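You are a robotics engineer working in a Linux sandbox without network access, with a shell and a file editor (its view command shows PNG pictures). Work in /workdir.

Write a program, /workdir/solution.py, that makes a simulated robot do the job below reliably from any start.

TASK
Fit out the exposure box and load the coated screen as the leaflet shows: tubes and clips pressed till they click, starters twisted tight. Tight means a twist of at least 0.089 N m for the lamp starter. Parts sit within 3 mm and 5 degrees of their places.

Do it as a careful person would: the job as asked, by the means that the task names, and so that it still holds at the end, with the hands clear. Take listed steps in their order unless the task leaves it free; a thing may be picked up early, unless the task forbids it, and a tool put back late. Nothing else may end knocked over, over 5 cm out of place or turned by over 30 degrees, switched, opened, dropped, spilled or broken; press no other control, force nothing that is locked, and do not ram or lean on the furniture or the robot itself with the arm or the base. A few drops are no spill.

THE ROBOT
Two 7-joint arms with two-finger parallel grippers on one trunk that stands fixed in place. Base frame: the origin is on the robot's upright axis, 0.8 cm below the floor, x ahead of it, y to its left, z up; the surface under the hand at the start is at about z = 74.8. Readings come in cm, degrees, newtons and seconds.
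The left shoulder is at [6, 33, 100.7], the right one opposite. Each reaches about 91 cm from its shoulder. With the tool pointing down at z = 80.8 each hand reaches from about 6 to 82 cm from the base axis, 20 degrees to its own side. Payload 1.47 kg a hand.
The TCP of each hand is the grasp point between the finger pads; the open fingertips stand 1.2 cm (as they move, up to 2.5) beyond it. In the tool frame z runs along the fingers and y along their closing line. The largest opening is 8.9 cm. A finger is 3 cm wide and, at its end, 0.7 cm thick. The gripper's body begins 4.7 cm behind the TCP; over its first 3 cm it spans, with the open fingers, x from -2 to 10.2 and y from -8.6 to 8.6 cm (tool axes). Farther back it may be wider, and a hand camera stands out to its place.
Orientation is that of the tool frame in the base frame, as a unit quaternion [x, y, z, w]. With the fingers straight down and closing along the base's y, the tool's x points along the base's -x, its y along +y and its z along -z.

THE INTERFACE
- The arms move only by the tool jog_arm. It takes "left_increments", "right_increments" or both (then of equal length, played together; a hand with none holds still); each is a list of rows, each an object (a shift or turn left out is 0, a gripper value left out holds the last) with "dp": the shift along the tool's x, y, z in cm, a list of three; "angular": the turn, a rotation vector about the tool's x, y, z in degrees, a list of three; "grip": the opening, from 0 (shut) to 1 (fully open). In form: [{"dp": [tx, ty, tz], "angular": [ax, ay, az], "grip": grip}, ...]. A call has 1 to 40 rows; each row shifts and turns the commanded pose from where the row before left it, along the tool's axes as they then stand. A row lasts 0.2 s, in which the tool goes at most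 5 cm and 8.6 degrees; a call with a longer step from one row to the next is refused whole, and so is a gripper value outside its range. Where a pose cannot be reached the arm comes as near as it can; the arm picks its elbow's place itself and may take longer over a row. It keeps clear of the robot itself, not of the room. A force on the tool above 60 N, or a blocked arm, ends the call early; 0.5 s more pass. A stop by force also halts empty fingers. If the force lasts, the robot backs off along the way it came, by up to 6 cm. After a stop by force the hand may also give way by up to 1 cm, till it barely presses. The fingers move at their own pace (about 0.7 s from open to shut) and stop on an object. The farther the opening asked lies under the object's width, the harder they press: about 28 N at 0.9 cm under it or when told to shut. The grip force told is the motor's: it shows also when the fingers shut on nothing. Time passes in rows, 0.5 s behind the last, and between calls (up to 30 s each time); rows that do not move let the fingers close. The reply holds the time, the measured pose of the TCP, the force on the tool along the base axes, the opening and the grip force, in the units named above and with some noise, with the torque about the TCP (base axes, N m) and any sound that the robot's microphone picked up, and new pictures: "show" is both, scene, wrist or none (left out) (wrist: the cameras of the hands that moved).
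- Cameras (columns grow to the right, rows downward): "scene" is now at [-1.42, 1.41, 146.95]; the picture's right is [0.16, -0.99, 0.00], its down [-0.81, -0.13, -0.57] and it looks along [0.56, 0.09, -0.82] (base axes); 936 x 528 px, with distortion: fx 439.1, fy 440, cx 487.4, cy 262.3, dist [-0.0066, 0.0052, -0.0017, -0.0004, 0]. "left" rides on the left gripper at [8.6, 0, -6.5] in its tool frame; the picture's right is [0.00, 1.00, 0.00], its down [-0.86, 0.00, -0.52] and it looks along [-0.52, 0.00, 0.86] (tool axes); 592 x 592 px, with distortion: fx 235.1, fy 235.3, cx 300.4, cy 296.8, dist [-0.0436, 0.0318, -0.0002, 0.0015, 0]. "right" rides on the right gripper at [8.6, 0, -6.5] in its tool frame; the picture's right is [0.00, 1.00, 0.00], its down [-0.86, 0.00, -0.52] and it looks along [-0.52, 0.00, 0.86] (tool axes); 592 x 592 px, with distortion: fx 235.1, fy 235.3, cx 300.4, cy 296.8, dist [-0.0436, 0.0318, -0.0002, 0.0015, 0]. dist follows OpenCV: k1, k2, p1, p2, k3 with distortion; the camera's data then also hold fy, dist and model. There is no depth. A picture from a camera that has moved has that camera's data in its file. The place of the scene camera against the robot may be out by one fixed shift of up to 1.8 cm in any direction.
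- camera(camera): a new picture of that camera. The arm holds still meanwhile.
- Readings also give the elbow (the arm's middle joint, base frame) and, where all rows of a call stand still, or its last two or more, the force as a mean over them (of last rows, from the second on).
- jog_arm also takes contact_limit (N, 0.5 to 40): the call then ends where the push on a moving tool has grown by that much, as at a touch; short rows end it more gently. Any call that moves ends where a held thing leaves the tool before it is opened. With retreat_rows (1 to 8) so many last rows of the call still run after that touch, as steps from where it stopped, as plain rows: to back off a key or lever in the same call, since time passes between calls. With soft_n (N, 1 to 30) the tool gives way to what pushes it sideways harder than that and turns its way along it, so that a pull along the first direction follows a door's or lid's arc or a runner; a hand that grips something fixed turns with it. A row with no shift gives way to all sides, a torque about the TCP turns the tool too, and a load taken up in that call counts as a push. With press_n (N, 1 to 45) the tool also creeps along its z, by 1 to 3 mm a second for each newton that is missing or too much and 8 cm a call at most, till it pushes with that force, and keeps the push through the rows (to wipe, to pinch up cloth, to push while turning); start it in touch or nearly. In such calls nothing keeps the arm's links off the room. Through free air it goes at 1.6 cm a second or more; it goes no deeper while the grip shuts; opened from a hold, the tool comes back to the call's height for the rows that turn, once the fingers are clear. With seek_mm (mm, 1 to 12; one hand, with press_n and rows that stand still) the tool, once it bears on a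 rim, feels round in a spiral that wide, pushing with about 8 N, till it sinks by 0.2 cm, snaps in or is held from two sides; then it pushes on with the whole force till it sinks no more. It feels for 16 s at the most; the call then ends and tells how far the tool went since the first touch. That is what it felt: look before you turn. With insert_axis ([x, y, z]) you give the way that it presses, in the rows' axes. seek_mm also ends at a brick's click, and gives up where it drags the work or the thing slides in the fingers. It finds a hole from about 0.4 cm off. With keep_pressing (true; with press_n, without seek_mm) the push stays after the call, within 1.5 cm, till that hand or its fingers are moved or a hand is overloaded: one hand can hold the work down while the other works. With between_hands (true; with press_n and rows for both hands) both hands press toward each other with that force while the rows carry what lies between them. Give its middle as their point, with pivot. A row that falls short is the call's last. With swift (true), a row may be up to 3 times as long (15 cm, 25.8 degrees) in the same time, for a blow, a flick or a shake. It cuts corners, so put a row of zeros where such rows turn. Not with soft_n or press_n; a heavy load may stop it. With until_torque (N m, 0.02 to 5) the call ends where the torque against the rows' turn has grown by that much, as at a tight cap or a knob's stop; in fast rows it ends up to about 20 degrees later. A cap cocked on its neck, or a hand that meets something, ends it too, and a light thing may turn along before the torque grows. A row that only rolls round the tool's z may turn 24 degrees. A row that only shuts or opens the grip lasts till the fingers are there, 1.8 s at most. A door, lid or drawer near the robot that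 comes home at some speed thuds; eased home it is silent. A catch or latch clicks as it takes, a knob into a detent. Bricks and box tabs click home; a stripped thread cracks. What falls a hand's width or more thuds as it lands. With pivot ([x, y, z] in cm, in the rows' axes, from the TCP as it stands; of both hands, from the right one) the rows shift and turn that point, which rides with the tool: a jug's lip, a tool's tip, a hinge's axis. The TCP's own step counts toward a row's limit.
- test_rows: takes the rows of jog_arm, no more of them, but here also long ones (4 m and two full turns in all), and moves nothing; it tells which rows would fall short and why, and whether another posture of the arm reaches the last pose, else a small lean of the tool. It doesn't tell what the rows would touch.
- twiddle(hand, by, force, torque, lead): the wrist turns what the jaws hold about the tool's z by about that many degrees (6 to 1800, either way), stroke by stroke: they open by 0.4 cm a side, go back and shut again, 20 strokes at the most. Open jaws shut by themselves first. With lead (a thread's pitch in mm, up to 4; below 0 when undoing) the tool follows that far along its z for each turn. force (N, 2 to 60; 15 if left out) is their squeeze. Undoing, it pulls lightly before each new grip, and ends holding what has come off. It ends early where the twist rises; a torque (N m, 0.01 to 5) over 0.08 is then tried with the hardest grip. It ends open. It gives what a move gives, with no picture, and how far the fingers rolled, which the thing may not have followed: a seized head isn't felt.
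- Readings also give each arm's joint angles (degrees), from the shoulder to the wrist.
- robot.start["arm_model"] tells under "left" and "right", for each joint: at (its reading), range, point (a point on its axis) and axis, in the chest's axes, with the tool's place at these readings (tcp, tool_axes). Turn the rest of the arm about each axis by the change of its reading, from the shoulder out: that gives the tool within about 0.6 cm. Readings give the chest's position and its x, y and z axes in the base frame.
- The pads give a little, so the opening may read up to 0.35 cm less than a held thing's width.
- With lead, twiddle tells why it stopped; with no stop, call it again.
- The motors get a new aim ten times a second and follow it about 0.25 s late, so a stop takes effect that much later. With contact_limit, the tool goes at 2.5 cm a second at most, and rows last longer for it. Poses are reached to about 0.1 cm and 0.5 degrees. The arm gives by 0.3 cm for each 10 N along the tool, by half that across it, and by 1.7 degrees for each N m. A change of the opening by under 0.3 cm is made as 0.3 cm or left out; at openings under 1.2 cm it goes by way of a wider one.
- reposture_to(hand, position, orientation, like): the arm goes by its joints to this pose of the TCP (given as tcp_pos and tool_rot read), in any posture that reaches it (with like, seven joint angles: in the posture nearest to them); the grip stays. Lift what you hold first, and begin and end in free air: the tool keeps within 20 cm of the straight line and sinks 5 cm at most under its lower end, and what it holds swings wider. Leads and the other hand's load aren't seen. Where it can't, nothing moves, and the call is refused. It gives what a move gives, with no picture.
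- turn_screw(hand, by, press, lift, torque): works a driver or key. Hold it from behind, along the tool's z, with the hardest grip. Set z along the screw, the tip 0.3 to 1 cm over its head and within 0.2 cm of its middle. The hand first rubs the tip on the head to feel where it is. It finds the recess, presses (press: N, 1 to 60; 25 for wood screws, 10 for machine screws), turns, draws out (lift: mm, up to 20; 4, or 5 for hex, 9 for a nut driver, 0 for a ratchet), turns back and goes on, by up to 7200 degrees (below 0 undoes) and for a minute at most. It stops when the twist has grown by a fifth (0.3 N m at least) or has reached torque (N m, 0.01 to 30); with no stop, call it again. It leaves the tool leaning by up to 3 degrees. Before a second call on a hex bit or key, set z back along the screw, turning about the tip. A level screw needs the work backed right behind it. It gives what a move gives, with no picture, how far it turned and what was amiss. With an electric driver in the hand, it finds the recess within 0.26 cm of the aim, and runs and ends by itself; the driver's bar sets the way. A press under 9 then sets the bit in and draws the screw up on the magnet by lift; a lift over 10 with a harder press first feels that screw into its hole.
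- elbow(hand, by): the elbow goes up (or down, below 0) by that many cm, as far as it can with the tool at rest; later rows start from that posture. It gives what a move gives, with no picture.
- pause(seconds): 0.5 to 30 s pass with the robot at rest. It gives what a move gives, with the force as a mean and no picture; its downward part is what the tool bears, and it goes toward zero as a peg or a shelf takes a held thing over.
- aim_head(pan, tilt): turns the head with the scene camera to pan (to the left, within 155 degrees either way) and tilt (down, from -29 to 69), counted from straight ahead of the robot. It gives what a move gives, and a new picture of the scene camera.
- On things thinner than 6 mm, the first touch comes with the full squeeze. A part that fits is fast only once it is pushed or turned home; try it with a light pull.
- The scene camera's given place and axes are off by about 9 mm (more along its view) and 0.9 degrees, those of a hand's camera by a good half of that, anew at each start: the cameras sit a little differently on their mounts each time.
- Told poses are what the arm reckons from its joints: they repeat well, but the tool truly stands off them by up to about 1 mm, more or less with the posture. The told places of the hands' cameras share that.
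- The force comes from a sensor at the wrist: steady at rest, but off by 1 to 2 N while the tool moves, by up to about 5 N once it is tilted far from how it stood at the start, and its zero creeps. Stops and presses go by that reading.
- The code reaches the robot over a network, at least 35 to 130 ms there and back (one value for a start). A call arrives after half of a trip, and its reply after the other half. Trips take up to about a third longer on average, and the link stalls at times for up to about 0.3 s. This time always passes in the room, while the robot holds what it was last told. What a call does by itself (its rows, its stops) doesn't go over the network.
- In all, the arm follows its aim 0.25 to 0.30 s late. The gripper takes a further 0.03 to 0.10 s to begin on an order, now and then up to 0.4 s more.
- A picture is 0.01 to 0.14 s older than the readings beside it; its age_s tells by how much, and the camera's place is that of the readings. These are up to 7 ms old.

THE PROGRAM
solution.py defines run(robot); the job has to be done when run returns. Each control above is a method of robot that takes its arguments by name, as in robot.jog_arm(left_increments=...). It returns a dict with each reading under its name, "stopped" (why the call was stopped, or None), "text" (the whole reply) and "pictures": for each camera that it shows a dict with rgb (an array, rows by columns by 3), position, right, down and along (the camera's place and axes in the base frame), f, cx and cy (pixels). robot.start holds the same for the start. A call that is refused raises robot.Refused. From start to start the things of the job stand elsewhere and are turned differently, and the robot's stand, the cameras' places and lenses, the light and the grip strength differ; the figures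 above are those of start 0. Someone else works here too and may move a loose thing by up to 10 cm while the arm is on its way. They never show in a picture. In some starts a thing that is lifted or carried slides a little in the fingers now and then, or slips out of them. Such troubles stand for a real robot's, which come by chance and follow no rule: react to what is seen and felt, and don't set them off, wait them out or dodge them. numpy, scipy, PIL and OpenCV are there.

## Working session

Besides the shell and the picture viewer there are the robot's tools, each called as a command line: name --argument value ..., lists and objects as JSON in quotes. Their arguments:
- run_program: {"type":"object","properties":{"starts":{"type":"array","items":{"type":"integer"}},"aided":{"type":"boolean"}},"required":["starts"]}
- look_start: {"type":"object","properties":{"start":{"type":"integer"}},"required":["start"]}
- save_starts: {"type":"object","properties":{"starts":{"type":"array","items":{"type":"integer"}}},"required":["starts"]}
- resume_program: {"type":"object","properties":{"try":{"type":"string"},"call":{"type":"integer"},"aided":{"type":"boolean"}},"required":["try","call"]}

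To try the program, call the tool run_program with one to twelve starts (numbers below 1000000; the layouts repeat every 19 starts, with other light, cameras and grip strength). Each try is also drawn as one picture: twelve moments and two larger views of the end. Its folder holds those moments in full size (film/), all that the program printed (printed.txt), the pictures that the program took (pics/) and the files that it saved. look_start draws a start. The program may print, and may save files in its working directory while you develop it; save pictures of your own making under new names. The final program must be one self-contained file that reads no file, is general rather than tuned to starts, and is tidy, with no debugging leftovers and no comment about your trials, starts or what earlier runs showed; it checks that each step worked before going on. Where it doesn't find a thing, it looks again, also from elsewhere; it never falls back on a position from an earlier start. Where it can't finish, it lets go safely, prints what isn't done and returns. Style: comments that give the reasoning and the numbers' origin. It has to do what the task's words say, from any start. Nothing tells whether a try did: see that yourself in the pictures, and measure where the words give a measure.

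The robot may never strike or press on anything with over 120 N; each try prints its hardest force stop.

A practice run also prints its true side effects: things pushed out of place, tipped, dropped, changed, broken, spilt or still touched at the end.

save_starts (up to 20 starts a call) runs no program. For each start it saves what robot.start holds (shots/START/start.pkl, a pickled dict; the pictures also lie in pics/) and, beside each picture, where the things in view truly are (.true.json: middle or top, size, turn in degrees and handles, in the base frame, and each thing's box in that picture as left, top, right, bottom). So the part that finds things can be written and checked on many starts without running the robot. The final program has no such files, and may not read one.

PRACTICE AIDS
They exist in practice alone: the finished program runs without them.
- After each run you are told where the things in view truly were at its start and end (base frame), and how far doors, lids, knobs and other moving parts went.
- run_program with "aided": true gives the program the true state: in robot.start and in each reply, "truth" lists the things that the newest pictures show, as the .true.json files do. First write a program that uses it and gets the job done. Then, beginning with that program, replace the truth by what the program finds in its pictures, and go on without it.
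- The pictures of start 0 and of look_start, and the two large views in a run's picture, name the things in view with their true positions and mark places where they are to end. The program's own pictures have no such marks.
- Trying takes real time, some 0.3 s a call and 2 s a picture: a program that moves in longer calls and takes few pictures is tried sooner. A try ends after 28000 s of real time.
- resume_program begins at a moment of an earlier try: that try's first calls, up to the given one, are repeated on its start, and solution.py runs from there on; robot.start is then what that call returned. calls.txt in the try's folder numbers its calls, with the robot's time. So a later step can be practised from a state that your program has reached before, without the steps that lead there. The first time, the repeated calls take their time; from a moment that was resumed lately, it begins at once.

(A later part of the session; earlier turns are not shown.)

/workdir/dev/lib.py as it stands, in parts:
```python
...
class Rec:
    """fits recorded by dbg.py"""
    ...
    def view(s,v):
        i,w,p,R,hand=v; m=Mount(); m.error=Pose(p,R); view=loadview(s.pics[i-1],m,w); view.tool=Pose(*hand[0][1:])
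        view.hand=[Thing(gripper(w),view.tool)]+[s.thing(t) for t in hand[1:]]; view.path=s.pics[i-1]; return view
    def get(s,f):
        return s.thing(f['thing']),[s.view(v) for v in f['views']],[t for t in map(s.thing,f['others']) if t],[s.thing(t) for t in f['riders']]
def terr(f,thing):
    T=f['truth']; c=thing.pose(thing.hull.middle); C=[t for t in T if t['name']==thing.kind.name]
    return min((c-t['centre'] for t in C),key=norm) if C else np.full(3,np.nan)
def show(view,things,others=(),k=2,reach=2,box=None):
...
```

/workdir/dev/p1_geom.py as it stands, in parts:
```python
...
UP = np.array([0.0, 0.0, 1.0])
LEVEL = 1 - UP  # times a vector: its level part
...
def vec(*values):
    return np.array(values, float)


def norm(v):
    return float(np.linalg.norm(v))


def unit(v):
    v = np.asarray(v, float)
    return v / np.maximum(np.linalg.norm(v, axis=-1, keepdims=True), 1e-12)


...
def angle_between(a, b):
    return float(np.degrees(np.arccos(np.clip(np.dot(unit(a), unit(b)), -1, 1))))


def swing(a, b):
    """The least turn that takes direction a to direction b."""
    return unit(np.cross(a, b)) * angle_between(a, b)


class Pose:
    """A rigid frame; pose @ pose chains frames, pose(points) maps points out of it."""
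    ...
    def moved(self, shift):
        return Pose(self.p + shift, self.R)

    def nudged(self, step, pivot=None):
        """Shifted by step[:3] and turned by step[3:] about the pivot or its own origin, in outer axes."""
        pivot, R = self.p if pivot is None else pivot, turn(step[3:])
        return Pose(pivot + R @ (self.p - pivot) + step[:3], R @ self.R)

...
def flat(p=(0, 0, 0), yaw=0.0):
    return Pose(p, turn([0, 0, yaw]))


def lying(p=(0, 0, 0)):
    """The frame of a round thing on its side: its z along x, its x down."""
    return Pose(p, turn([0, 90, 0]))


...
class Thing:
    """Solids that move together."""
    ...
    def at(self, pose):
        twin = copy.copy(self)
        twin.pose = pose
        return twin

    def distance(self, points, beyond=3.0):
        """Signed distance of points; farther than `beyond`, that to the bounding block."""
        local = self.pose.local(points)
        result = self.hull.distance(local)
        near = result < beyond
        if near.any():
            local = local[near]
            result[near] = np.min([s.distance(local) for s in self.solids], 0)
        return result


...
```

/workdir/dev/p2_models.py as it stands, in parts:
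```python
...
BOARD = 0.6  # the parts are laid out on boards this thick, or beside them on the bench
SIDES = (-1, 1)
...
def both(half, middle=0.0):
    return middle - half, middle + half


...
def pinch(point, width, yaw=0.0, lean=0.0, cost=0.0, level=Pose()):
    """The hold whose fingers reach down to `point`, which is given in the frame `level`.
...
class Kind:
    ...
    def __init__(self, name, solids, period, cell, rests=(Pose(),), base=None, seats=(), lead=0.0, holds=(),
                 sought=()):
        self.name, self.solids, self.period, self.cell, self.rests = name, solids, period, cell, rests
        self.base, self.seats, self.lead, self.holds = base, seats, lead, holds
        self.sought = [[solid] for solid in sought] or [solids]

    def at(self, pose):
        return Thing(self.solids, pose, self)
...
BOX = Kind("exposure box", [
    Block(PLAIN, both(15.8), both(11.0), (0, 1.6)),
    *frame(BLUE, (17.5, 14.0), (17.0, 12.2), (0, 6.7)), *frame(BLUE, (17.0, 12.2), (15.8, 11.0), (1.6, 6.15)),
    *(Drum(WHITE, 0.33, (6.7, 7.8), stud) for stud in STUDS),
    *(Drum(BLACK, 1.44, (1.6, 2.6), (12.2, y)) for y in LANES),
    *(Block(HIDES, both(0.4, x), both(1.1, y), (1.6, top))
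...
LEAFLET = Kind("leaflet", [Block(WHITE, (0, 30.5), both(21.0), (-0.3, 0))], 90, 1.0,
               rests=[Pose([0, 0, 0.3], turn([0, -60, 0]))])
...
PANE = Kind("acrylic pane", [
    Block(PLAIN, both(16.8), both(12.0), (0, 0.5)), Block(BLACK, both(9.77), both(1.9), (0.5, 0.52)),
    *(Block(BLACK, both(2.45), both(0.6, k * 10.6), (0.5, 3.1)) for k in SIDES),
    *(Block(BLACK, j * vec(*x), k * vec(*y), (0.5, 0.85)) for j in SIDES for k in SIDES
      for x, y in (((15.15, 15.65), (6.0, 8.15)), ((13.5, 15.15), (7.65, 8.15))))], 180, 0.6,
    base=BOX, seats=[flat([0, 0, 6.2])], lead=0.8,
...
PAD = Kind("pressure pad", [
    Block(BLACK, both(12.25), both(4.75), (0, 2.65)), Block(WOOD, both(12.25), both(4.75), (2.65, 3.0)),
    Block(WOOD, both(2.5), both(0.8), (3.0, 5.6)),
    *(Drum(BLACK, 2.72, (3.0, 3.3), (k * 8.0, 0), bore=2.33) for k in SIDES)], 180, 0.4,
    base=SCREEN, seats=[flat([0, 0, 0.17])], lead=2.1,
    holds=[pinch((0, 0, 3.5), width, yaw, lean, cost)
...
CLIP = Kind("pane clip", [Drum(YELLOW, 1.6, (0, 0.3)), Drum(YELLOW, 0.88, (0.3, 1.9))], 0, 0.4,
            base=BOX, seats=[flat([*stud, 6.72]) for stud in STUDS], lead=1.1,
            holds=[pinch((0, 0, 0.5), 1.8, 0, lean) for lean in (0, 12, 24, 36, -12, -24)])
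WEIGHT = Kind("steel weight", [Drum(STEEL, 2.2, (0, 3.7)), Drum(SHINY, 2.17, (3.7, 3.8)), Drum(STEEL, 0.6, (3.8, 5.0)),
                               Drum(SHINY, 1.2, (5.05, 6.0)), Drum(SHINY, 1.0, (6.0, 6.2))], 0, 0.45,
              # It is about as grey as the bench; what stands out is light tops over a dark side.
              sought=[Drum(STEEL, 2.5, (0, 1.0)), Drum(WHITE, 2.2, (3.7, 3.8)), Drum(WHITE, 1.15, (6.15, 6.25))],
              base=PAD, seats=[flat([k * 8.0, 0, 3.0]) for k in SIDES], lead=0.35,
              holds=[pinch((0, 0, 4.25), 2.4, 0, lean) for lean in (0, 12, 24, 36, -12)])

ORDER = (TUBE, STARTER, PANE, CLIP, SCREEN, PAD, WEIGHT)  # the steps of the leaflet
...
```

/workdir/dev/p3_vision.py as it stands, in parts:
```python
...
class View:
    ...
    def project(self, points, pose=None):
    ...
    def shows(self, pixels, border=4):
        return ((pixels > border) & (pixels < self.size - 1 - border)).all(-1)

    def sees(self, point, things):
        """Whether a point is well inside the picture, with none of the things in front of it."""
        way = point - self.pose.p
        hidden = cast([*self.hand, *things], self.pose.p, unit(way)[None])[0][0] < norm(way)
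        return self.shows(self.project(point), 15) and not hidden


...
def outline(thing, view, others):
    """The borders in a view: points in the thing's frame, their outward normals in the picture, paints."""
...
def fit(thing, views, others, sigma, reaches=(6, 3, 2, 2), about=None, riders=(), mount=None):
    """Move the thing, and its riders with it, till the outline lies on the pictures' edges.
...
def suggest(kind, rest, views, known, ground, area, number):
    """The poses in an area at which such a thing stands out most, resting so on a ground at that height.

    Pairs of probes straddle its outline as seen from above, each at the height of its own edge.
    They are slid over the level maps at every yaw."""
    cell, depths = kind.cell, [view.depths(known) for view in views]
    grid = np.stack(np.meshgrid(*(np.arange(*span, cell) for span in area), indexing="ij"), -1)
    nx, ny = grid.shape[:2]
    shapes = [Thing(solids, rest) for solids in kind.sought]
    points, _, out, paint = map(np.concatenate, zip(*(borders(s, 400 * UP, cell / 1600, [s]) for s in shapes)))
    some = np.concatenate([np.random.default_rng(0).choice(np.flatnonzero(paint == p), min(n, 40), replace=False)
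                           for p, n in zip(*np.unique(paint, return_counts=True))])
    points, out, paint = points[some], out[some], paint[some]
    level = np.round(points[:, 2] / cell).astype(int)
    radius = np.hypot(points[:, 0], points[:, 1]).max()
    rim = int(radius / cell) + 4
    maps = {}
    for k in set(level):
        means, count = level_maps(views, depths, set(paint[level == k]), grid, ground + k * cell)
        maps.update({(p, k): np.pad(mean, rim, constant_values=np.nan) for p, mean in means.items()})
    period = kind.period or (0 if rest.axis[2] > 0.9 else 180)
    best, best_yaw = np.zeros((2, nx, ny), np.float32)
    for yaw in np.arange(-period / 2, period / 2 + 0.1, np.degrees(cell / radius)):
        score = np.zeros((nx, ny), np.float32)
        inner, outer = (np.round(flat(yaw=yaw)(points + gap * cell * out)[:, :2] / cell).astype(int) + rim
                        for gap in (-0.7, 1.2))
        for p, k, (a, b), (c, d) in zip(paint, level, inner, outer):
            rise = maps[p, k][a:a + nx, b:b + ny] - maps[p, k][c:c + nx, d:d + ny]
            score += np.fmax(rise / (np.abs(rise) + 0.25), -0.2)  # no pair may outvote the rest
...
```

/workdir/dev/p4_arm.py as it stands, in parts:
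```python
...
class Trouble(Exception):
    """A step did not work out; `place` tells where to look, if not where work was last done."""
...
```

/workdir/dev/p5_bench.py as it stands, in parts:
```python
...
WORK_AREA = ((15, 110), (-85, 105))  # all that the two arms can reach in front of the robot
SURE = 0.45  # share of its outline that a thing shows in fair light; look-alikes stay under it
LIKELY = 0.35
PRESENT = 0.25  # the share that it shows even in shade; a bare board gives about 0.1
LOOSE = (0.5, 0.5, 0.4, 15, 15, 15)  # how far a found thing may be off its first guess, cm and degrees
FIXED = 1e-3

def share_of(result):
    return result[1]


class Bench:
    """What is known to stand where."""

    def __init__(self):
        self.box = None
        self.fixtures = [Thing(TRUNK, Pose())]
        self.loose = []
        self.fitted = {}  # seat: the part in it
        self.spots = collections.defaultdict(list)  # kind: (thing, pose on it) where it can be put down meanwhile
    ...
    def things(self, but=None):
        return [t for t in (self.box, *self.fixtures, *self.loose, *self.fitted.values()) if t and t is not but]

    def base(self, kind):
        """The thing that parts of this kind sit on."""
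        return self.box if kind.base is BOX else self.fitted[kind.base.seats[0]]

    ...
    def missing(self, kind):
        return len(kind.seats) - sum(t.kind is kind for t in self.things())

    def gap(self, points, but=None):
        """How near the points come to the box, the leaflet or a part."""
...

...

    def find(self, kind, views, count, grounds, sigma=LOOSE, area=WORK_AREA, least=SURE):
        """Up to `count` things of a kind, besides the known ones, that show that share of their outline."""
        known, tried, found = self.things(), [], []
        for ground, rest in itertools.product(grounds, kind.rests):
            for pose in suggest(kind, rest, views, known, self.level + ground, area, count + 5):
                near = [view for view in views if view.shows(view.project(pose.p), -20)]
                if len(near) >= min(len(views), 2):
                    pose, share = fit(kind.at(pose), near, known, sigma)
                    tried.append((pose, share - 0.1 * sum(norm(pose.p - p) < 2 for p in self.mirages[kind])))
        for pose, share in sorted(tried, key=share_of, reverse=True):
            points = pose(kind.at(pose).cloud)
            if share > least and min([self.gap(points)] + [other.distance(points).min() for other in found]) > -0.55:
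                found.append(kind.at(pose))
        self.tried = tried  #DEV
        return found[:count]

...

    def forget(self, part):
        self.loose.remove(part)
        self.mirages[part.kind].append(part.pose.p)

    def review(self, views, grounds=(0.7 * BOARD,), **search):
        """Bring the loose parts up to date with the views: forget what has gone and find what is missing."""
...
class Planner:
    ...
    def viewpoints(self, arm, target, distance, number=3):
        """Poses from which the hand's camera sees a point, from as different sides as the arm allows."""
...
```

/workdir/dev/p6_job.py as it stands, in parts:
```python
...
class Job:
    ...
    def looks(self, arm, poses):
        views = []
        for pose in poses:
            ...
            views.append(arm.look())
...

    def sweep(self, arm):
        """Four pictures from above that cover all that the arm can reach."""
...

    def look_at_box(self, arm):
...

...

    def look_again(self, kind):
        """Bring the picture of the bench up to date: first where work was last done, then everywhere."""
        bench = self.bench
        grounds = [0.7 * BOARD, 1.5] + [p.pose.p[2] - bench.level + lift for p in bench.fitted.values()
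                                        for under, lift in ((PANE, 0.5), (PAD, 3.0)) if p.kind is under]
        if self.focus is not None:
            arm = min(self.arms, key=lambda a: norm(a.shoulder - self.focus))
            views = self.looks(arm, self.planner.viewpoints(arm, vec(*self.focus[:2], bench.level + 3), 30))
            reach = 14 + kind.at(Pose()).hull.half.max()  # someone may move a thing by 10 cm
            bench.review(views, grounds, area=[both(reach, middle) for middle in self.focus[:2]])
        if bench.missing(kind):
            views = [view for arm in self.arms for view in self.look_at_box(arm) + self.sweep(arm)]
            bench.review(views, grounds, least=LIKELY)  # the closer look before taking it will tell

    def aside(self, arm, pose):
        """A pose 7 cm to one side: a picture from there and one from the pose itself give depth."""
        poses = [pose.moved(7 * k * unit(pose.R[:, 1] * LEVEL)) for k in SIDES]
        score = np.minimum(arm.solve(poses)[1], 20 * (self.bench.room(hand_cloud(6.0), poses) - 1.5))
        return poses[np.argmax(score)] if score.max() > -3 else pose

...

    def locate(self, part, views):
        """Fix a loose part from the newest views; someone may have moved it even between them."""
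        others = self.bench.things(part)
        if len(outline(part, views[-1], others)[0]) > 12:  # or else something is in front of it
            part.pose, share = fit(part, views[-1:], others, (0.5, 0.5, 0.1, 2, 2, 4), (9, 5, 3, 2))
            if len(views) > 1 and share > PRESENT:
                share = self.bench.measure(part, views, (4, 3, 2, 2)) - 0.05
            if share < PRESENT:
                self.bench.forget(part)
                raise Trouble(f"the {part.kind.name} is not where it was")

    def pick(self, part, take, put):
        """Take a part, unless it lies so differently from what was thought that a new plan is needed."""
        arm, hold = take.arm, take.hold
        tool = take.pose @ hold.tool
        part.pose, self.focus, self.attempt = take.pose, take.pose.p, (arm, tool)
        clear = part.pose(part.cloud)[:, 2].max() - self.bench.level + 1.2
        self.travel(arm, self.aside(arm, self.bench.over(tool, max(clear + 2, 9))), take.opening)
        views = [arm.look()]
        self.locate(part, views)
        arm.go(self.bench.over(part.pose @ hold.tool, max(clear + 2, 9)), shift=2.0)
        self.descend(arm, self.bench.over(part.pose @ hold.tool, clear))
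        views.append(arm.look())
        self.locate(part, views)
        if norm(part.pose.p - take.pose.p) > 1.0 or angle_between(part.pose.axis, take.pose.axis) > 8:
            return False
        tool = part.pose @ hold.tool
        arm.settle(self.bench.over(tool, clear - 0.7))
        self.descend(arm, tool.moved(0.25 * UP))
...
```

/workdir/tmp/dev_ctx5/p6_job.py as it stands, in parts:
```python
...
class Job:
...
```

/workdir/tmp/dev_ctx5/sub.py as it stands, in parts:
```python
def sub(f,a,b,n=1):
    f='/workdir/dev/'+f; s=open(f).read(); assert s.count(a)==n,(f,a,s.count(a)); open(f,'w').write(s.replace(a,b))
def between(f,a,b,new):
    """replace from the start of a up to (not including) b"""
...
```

View /workdir/tmp/a.png

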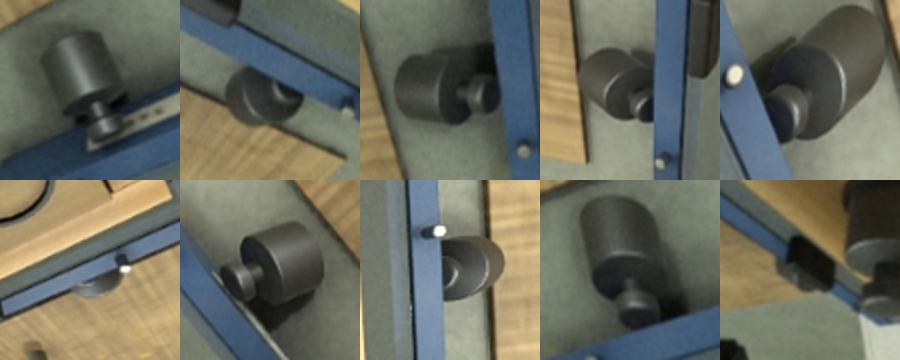

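```bash
cd /workdir
cat > /tmp/e6.py <<'E'
import sys; sys.path.insert(0,'/workdir/dev')
from sub import *
f='p5_bench.py'
between(f,'    def find(self','    def forget(','''    def find(self, kind, views, count, grounds, sigma=LOOSE, area=WORK_AREA, least=SURE, tumbled=False):
        """Up to `count` things of a kind, besides the known ones, that show that share of their outline.

        What has `tumbled` may lean on something, so the likeliest places are then tried at a slant too."""
        def near(pose):
            return sorted((view for view in views if view.shows(view.project(pose.p), -20)),
                          key=lambda view: norm(view.pose.p - pose.p))

        def merit(result):
            return result[1] - 0.1 * sum(norm(result[0].p - p) < 2 for p in self.mirages[kind])

        known, tried, found = self.things(), [], []
        for ground, rest in itertools.product(grounds, kind.rests):
            for pose in suggest(kind, rest, views, known, self.level + ground, area, count + 5):
                if len(near(pose)) >= min(len(views), 2):
                    tried.append(fit(kind.at(pose), near(pose), known, sigma))
        for _ in range(2 if tumbled else 0):
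            tried.sort(key=merit, reverse=True)
            if sum(merit(result) > 0.6 for result in tried) < count:
                tried[:5] = [self.refit(kind.at(pose), near(pose)[:5], (1, 1, 1, 15, 15, 15), (10, 6, 3, 2),
                                        12 if kind.size > 5 else 35) for pose, _ in tried[:5]]
        for result in sorted(tried, key=merit, reverse=True):
            thing = kind.at(result[0])
            points = thing.pose(thing.cloud)
            if merit(result) > least and min([self.gap(points)] + [t.distance(points).min() for t in found]) > -0.55:
                found.append(thing)
        self.tried = tried  #DEV
        return found[:count]

    def refit(self, part, views, sigma, reaches, tilt=0):
        """Like fit(), but also from poses to which the outline would not lead: slid along itself, or tilted."""
        others = self.things(part)
        pose, share = fit(part, views, others, sigma, reaches)
        starts = [part.levelled(pose).nudged(np.r_[0, 0, 0, flat(yaw=yaw)([tilt, 0, 0])], pose(part.hull.middle))
                  for yaw in range(0, 360, 60) if tilt]
        starts += [pose.moved(1.3 * k * way) for way in pose.R.T[part.hull.half > 7]
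                   for k in (-4, -3, -2, -1, 1, 2, 3, 4) if share < 0.8]
        for start in starts:
            other, better = fit(part.at(start), views, others, sigma, reaches)
            if better > share + 0.03:
                pose, share = other, better
        return pose, share

    def measure(self, part, views, reaches=(6, 3, 2, 2)):
        """Fix a loose part from two or more views; returns the share of its outline that they show.

        It lies level or is propped on a board's edge. Any much smaller tilt is noise."""
        pose, share = self.refit(part, views, LOOSE, reaches, 17 if part.kind is CLIP else 0)
        if angle_between(pose.axis, part.levelled(pose).axis) < 0.75 * np.degrees(BOARD / (2 * part.kind.size)):
            pose = fit(part.at(part.levelled(pose)), views, self.things(part), (*LOOSE[:3], FIXED, FIXED, 5), (2, 2))[0]
        part.pose = pose
        return share

''')
between(f,'def share_of(result):','class Bench:','')
sub('p1_geom.py','''    def distance(self, points, beyond=3.0):''','''    def levelled(self, pose):
        """The nearest pose in which it would rest on a level surface."""
        rest = min(self.kind.rests, key=lambda r: abs(r.axis[2] - pose.axis[2]))
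        axis = unit(pose.axis * LEVEL) * rest.axis[0] + UP * rest.axis[2]
        return pose.nudged(np.r_[0, 0, 0, swing(pose.axis, axis)], pose(self.hull.middle))

    def distance(self, points, beyond=3.0):''')
f='p2_models.py'
sub(f,'''        self.sought = [[solid] for solid in sought] or [solids]
''','''        self.sought = [[solid] for solid in sought] or [solids]
        self.size = self.at(Pose()).hull.half.max()  # half its length
''')
sub(f,'''              base=PAD, seats=[flat([k * 8.0, 0, 3.0]) for k in SIDES], lead=0.35,
              holds=[pinch((0, 0, 4.25), 2.4, 0, lean) for lean in (0, 12, 24, 36, -12)])
''','''              rests=[Pose(), lying([-3.1, 0, 2.2])], base=PAD, seats=[flat([k * 8.0, 0, 3.0]) for k in SIDES], lead=0.35,
              # By its knob; if it has fallen over, by its body, with a lean that turns the other way as it is righted.
              holds=[pinch((0, 0, 4.25), 2.4, 0, lean) for lean in (0, 12, 24, 36, -12)]
              + [pinch((0, 0, 0.8), 4.4, 0, lean, 1) for lean in (-30, -45, -58, 30, 45, 58)])
''')
f='p3_vision.py'
sub(f,'''    shapes = [Thing(solids, rest) for solids in kind.sought]
''','''    toppled = kind is WEIGHT and rest.axis[2] < 0.9
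    shapes = [Thing(solids, rest) for solids in ([kind.solids[:3:2]] if toppled else kind.sought)]
''')
sub(f,'(0 if rest.axis[2] > 0.9 else 180)','(0 if rest.axis[2] > 0.9 else 360 if toppled else 180)')
f='p6_job.py'
between(f,'    def look_again(','    def aside(','''    def look_again(self, kind):
        """Bring the picture of the bench up to date: first where work was last done, then everywhere."""
        bench = self.bench
        # A part may lie on a board, on the box's floor, on the pane or the pad, or on the guides of its seat.
        on_guides = (bench.base(kind).pose @ kind.seats[0]).p[2] - kind.rests[0].p[2] + kind.lead / 2
        tops = [on_guides] + [p.pose.p[2] + top for p in bench.fitted.values()
                              for under, top in ((PANE, 0.5), (PAD, 3.0)) if p.kind is under]
        grounds = [0.7 * BOARD, 1.5, 3.0, *np.unique(np.round(vec(*tops) - bench.level))]
        if self.focus is not None:
            arm = min(self.arms, key=lambda a: norm(a.shoulder - self.focus))
            views = self.looks(arm, self.planner.viewpoints(arm, vec(*self.focus[:2], bench.level + 3), 30))
            area = [both(14 + kind.size, middle) for middle in self.focus[:2]]  # someone may move a thing by 10 cm
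            bench.review(views, grounds, area=area, tumbled=True)
        if bench.missing(kind):
            views = [view for arm in self.arms for view in self.look_at_box(arm) + self.sweep(arm)]
            bench.review(views, grounds, least=LIKELY, tumbled=True)  # the closer look before taking it will tell

''')
between(f,'    def locate(','    def pick(','''    def locate(self, part, views):
        """Fix a loose part from the newest views. Tells whether it lay still, for someone may move it."""
        bench, before = self.bench, part.pose
        if len(outline(part, views[-1], bench.things(part))[0]) <= 12:  # something is in front of it
            return True
        part.pose, share = bench.refit(part, views[-1:], (0.5, 0.5, 0.1, 2, 2, 4), (9, 5, 3, 2))
        still = norm(part.pose.p - before.p) < 0.8
        if len(views) > 1 and share > PRESENT and still:
            share = bench.measure(part, views, (4, 3, 2, 2)) - 0.05
        if share < PRESENT:
            bench.forget(part)
            raise Trouble(f"the {part.kind.name} is not where it was")
        return still

''')
sub(f,'''        self.locate(part, views)
        if norm(part.pose.p - take.pose.p) > 1.0 or angle''','''        still = self.locate(part, views)
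        if not still or norm(part.pose.p - take.pose.p) > 1.0 or angle''')
E
python3 /tmp/e6.py; grep -h slipped data/026_start44/log.txt; grep -n -B3 "TROUBLE something" data/026_start40/log.txt | head -4 | cut -c1-170; grep -n "err \[ *-\?[0-9.]* *-\?[2-9]\." data/026_start44/log.txt | grep tube | head -8 | cut -c1-170; grep "find lamp tube" data/026_start44/log.txt; grep -h "find \(acr\|coa\|pre\|ste\)" data/026_start39/log.txt data/029_start{44,47,59}/log.txt | grep -v "p15\]" | awk '!s[$1]++' | cut -c1-70 | sed -n '1,2p;8,20p'
```

```text
[466 797 p72]   TROUBLE the acrylic pane slipped out of the fingers
[489 843 p78]   TROUBLE the acrylic pane slipped out of the fingers
381-[754 1208 p78]   fit coated screen 2 step [-0.   -0.01 -0.04 -0.04  0.24  0.03] share 0.57 err [-0.62 -2.33  0.03]
382-[754 1208 p78]   fit coated screen 2 step [-0.   -0.   -0.03  0.   -0.    0.01] share 0.58 err [-0.62 -2.33 -0.01]
383-[758 1213 p78]   STOPPED jog_arm  the force on the tool changed by as much as was asked; the commanded 
384:[759 1214 p78]   TROUBLE something is in the hand's way
101:[77 172 p21]   fit lamp tube 1 step [ 0.3   0.01 -0.01  0.34 -0.03 -0.05] share 0.73 err [-0.41 -2.91  0.11] tilt 11
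102:[77 172 p21]   fit lamp tube 2 step [ 0.   -0.09 -0.58 -0.37  0.03  0.04] share 0.67 err [-0.41 -3.01 -0.47] tilt 11
103:[77 172 p21]   fit lamp tube 2 step [ 0.01 -0.   -0.03  0.   -0.   -0.01] share 0.67 err [-0.4  -3.01 -0.5 ] tilt 11
107:[90 190 p22]   in hand lamp tube step [0. 0. 0.] [ 0.  0. -0.] share 0.23 was err [-0.28 -3.12 -0.61] tilt 11 now err [-0.28 -3.12 -0.61] tilt 11
120:[101 213 p25]    fit lamp tube 3 step [ 0.56 -0.04 -0.08 -3.7   0.25  3.44] share 0.19 err [ 0.3  -3.42  1.49] tilt 18
[33 86 p15]    find lamp tube 3 [0.74 0.73 0.7  0.67 0.67 0.62 0.56]
[101 213 p25]    find lamp tube 0 [0.65 0.56 0.44 0.39 0.37 0.32 0.26]
[131 289 p39]    find lamp tube 1 [0.89 0.75 0.7  0.57 0.51 0.5  0.46]
[558 909 p69]    find acrylic pane 0 [0.19 0.16 0.16 0.15 0.11 0.09 0.
[589 991 p83]    find acrylic pane 0 [0.19 0.09 0.08 0.08 0.08 0.06 0.
[104 242 p27]    find coated screen 1 [0.89 0.89 0.49 0.48 0.47 0.46 0
[242 458 p47]    find steel weight 1 [0.68 0.67 0.62 0.21 0.2  0.17 0.
[60 178 p21]    find acrylic pane 1 [0.81 0.49 0.15 0.11 0.06 0.05 0.0
[86 234 p27]    find coated screen 0 [0.41 0.38 0.13 0.12 0.12 0.11 0.
[119 307 p34]    find coated screen 0 [0.36 0.35 0.31 0.27 0.25 0.15 0
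[151 371 p41]    find coated screen 0 [0.13 0.12 0.11 0.09 0.09 0.09 0
[210 472 p49]    find coated screen 0 [0.35 0.2  0.16 0.11 0.11 0.1  0
[273 582 p59]    find coated screen 0 [0.31 0.28 0.16 0.14 0.12 0.12 0
[305 669 p73]    find coated screen 1 [0.69 0.68 0.51 0.47 0.44 0.38 0
[378 807 p85]    find pressure pad 1 [0.92 0.9  0.36 0.31 0.29 0.29 0.
```

```bash
cd /workdir && export OMP_NUM_THREADS=1 OPENBLAS_NUM_THREADS=1; cat >> dev/lib.py <<'E'
def bench_at(R,n,who='recover_box'):
    f=[f for f in R.fits if f['n']==n and f['who']==who][0]; t,V,O,Ri=R.get(f); B=Bench()
    B.box=t if t.kind is BOX else [o for o in O if o.kind is BOX][0]
    B.loose=[o for o in O if o.kind not in (BOX,LEAFLET)]; B.fixtures+=[o for o in O if o.kind is LEAFLET]
    for r in Ri: B.fitted[[s for s in r.kind.seats if s not in B.fitted][0]]=r
    return f,t,V,B
E
cat > dev/trefind.py <<'E'
"""trefind.py run:n:kind ... : replay a look_again search"""
import sys,time; sys.path.insert(0,'/workdir/dev')
from lib import *
for a in sys.argv[1:]:
    run,n,k=a.split(':'); R=Rec(run); f,t,V,B=bench_at(R,int(n)); kind=globals()[k]
    TT=[x for x in f['truth'] if x['name']==kind.name]
    B.loose=[p for p in B.loose if p.kind is not kind or (len(kind.seats)>1 and norm(terr(f,p))<0.6)]
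    T=[x for x in TT if all(norm(p.pose(p.hull.middle)-x['centre'])>0.6 for p in B.things() if p.kind is kind)][0]
    J=Job.__new__(Job); J.bench=B; J.focus=vec(*T['centre'])+(4,-3,0); J.arms=[type('A',(),dict(shoulder=UP))]; J.planner=type('P',(),dict(viewpoints=lambda *a:0)); J.looks=lambda *a:V
    def rev(views,grounds,**s):
        t0=time.time(); r=B.find(kind,views,1,grounds,**s)
        for p in r: B.measure(p,[v for v in views if v.sees(p.pose(p.hull.middle),B.things())],(3,2))
        print(a,len(V),'true z %.1f tilt %d'%(T['centre'][2]-B.level,T['tilt']),np.sort([x[1] for x in B.tried])[::-1][:3],[(terr(f,p),round(angle_between(p.pose.axis,UP))) for p in r],'%.0fs'%(time.time()-t0),flush=True); raise StopIteration
    B.review=rev
    try: J.look_again(kind)
    except StopIteration: pass
E
(python3 dev/trefind.py 029_start53:256:WEIGHT 029_start53:290:WEIGHT 029_start53:298:WEIGHT 029_start47:242:WEIGHT 026_start44:101:TUBE > /tmp/o1 2>&1 & python3 dev/trefind.py 026_start39:558:PANE 029_start47:104:SCREEN 029_start59:60:PANE 029_start59:86:PANE 029_start59:378:PAD > /tmp/o2 2>&1; wait); tail -n 8 /tmp/o1 /tmp/o2
cat > /tmp/t5.py <<'E'
import sys,time; sys.path.insert(0,'/workdir/dev')
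from lib import *
for run,n in (('026_start44',77),('026_start40',754)):
    R=Rec(run); f,t,V,B=bench_at(R,n,'locate'); t0=time.time()
    p,s=B.refit(t,V,(0.5, 0.5, 0.1, 2, 2, 4), (9, 5, 3, 2)); print(run,'%.2f'%s,terr(f,t),terr(f,t.at(p)),'%.1fs'%(time.time()-t0))
E
python3 /tmp/t5.py
```

```text
==> /tmp/o1 <==
029_start53:256:WEIGHT 3 true z 3.5 tilt 54 [0.56 0.42 0.36] [(array([ 0.11, -1.93, -1.48]), 122)] 11s
029_start53:290:WEIGHT 12 true z 3.5 tilt 54 [0.48 0.46 0.43] [(array([ 0.  , -1.89, -1.24]), 123)] 26s
029_start53:298:WEIGHT 3 true z 3.5 tilt 54 [0.43 0.36 0.3 ] [] 11s
029_start47:242:WEIGHT 2 true z 3.7 tilt 0 [0.65 0.6  0.52] [(array([ 0.09, -0.02,  0.06]), 0)] 3s
026_start44:101:TUBE 3 true z 4.8 tilt 18 [0.81 0.81 0.7 ] [(array([-0.04, -0.13, -0.12]), 76)] 2s

==> /tmp/o2 <==
Traceback (most recent call last):
  File "/workdir/dev/trefind.py", line 5, in <module>
    run,n,k=a.split(':'); R=Rec(run); f,t,V,B=bench_at(R,int(n)); kind=globals()[k]
                                              ~~~~~~~~^^^^^^^^^^
  File "/workdir/dev/lib.py", line 116, in bench_at
    f=[f for f in R.fits if f['n']==n and f['who']==who][0]; t,V,O,Ri=R.get(f); B=Bench()
      ~~~~~~~~~~~~~~~~~~~~~~~~~~~~~~~~~~~~~~~~~~~~~~~~~~^^^
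IndexError: list index out of range
026_start44 0.92 [-0.71 -2.92  0.12] [-0.22 -0.98  0.13] 0.1s
026_start40 0.75 [-0.61 -2.4   0.06] [-0.06 -0.01  0.08] 0.6s
```

```bash
cd /workdir && ls dev data && wc -l dev/p*.py
```

```text
data:
024_start0
024_start20
024_start22
024_start25
025_start20
025_start23
025_start25
025_start27
025_start28
025_start29
025_start31
025_start33
026_start38
026_start39
026_start40
026_start41
026_start42
026_start43
026_start44
026_start45
029_start44
029_start46
029_start47
029_start48
029_start49
029_start50
029_start51
029_start52
029_start53
029_start54
029_start59
029_start61
20
23
29
30
31
32
33
34
35
36

dev:
b.sh
base.py
bias.py
build.sh
dbg.py
dry.py
keep.sh
lib.py
mont.py
p1_geom.py
p2_models.py
p3_vision.py
p4_arm.py
p5_bench.py
p6_job.py
pic.py
setup_dry.py
slips.py
sub.py
tgrasp.py
tools.py
trefind.py
x1.py
x2.py
x3.py
x4.py
x5.py
x6.py
x7.py
x8.py
x9.py
x_base.py
x_cal.py
x_survey.py
  262 dev/p1_geom.py
  181 dev/p2_models.py
  287 dev/p3_vision.py
  219 dev/p4_arm.py
  374 dev/p5_bench.py
  490 dev/p6_job.py
   13 dev/pic.py
 1826 total
```

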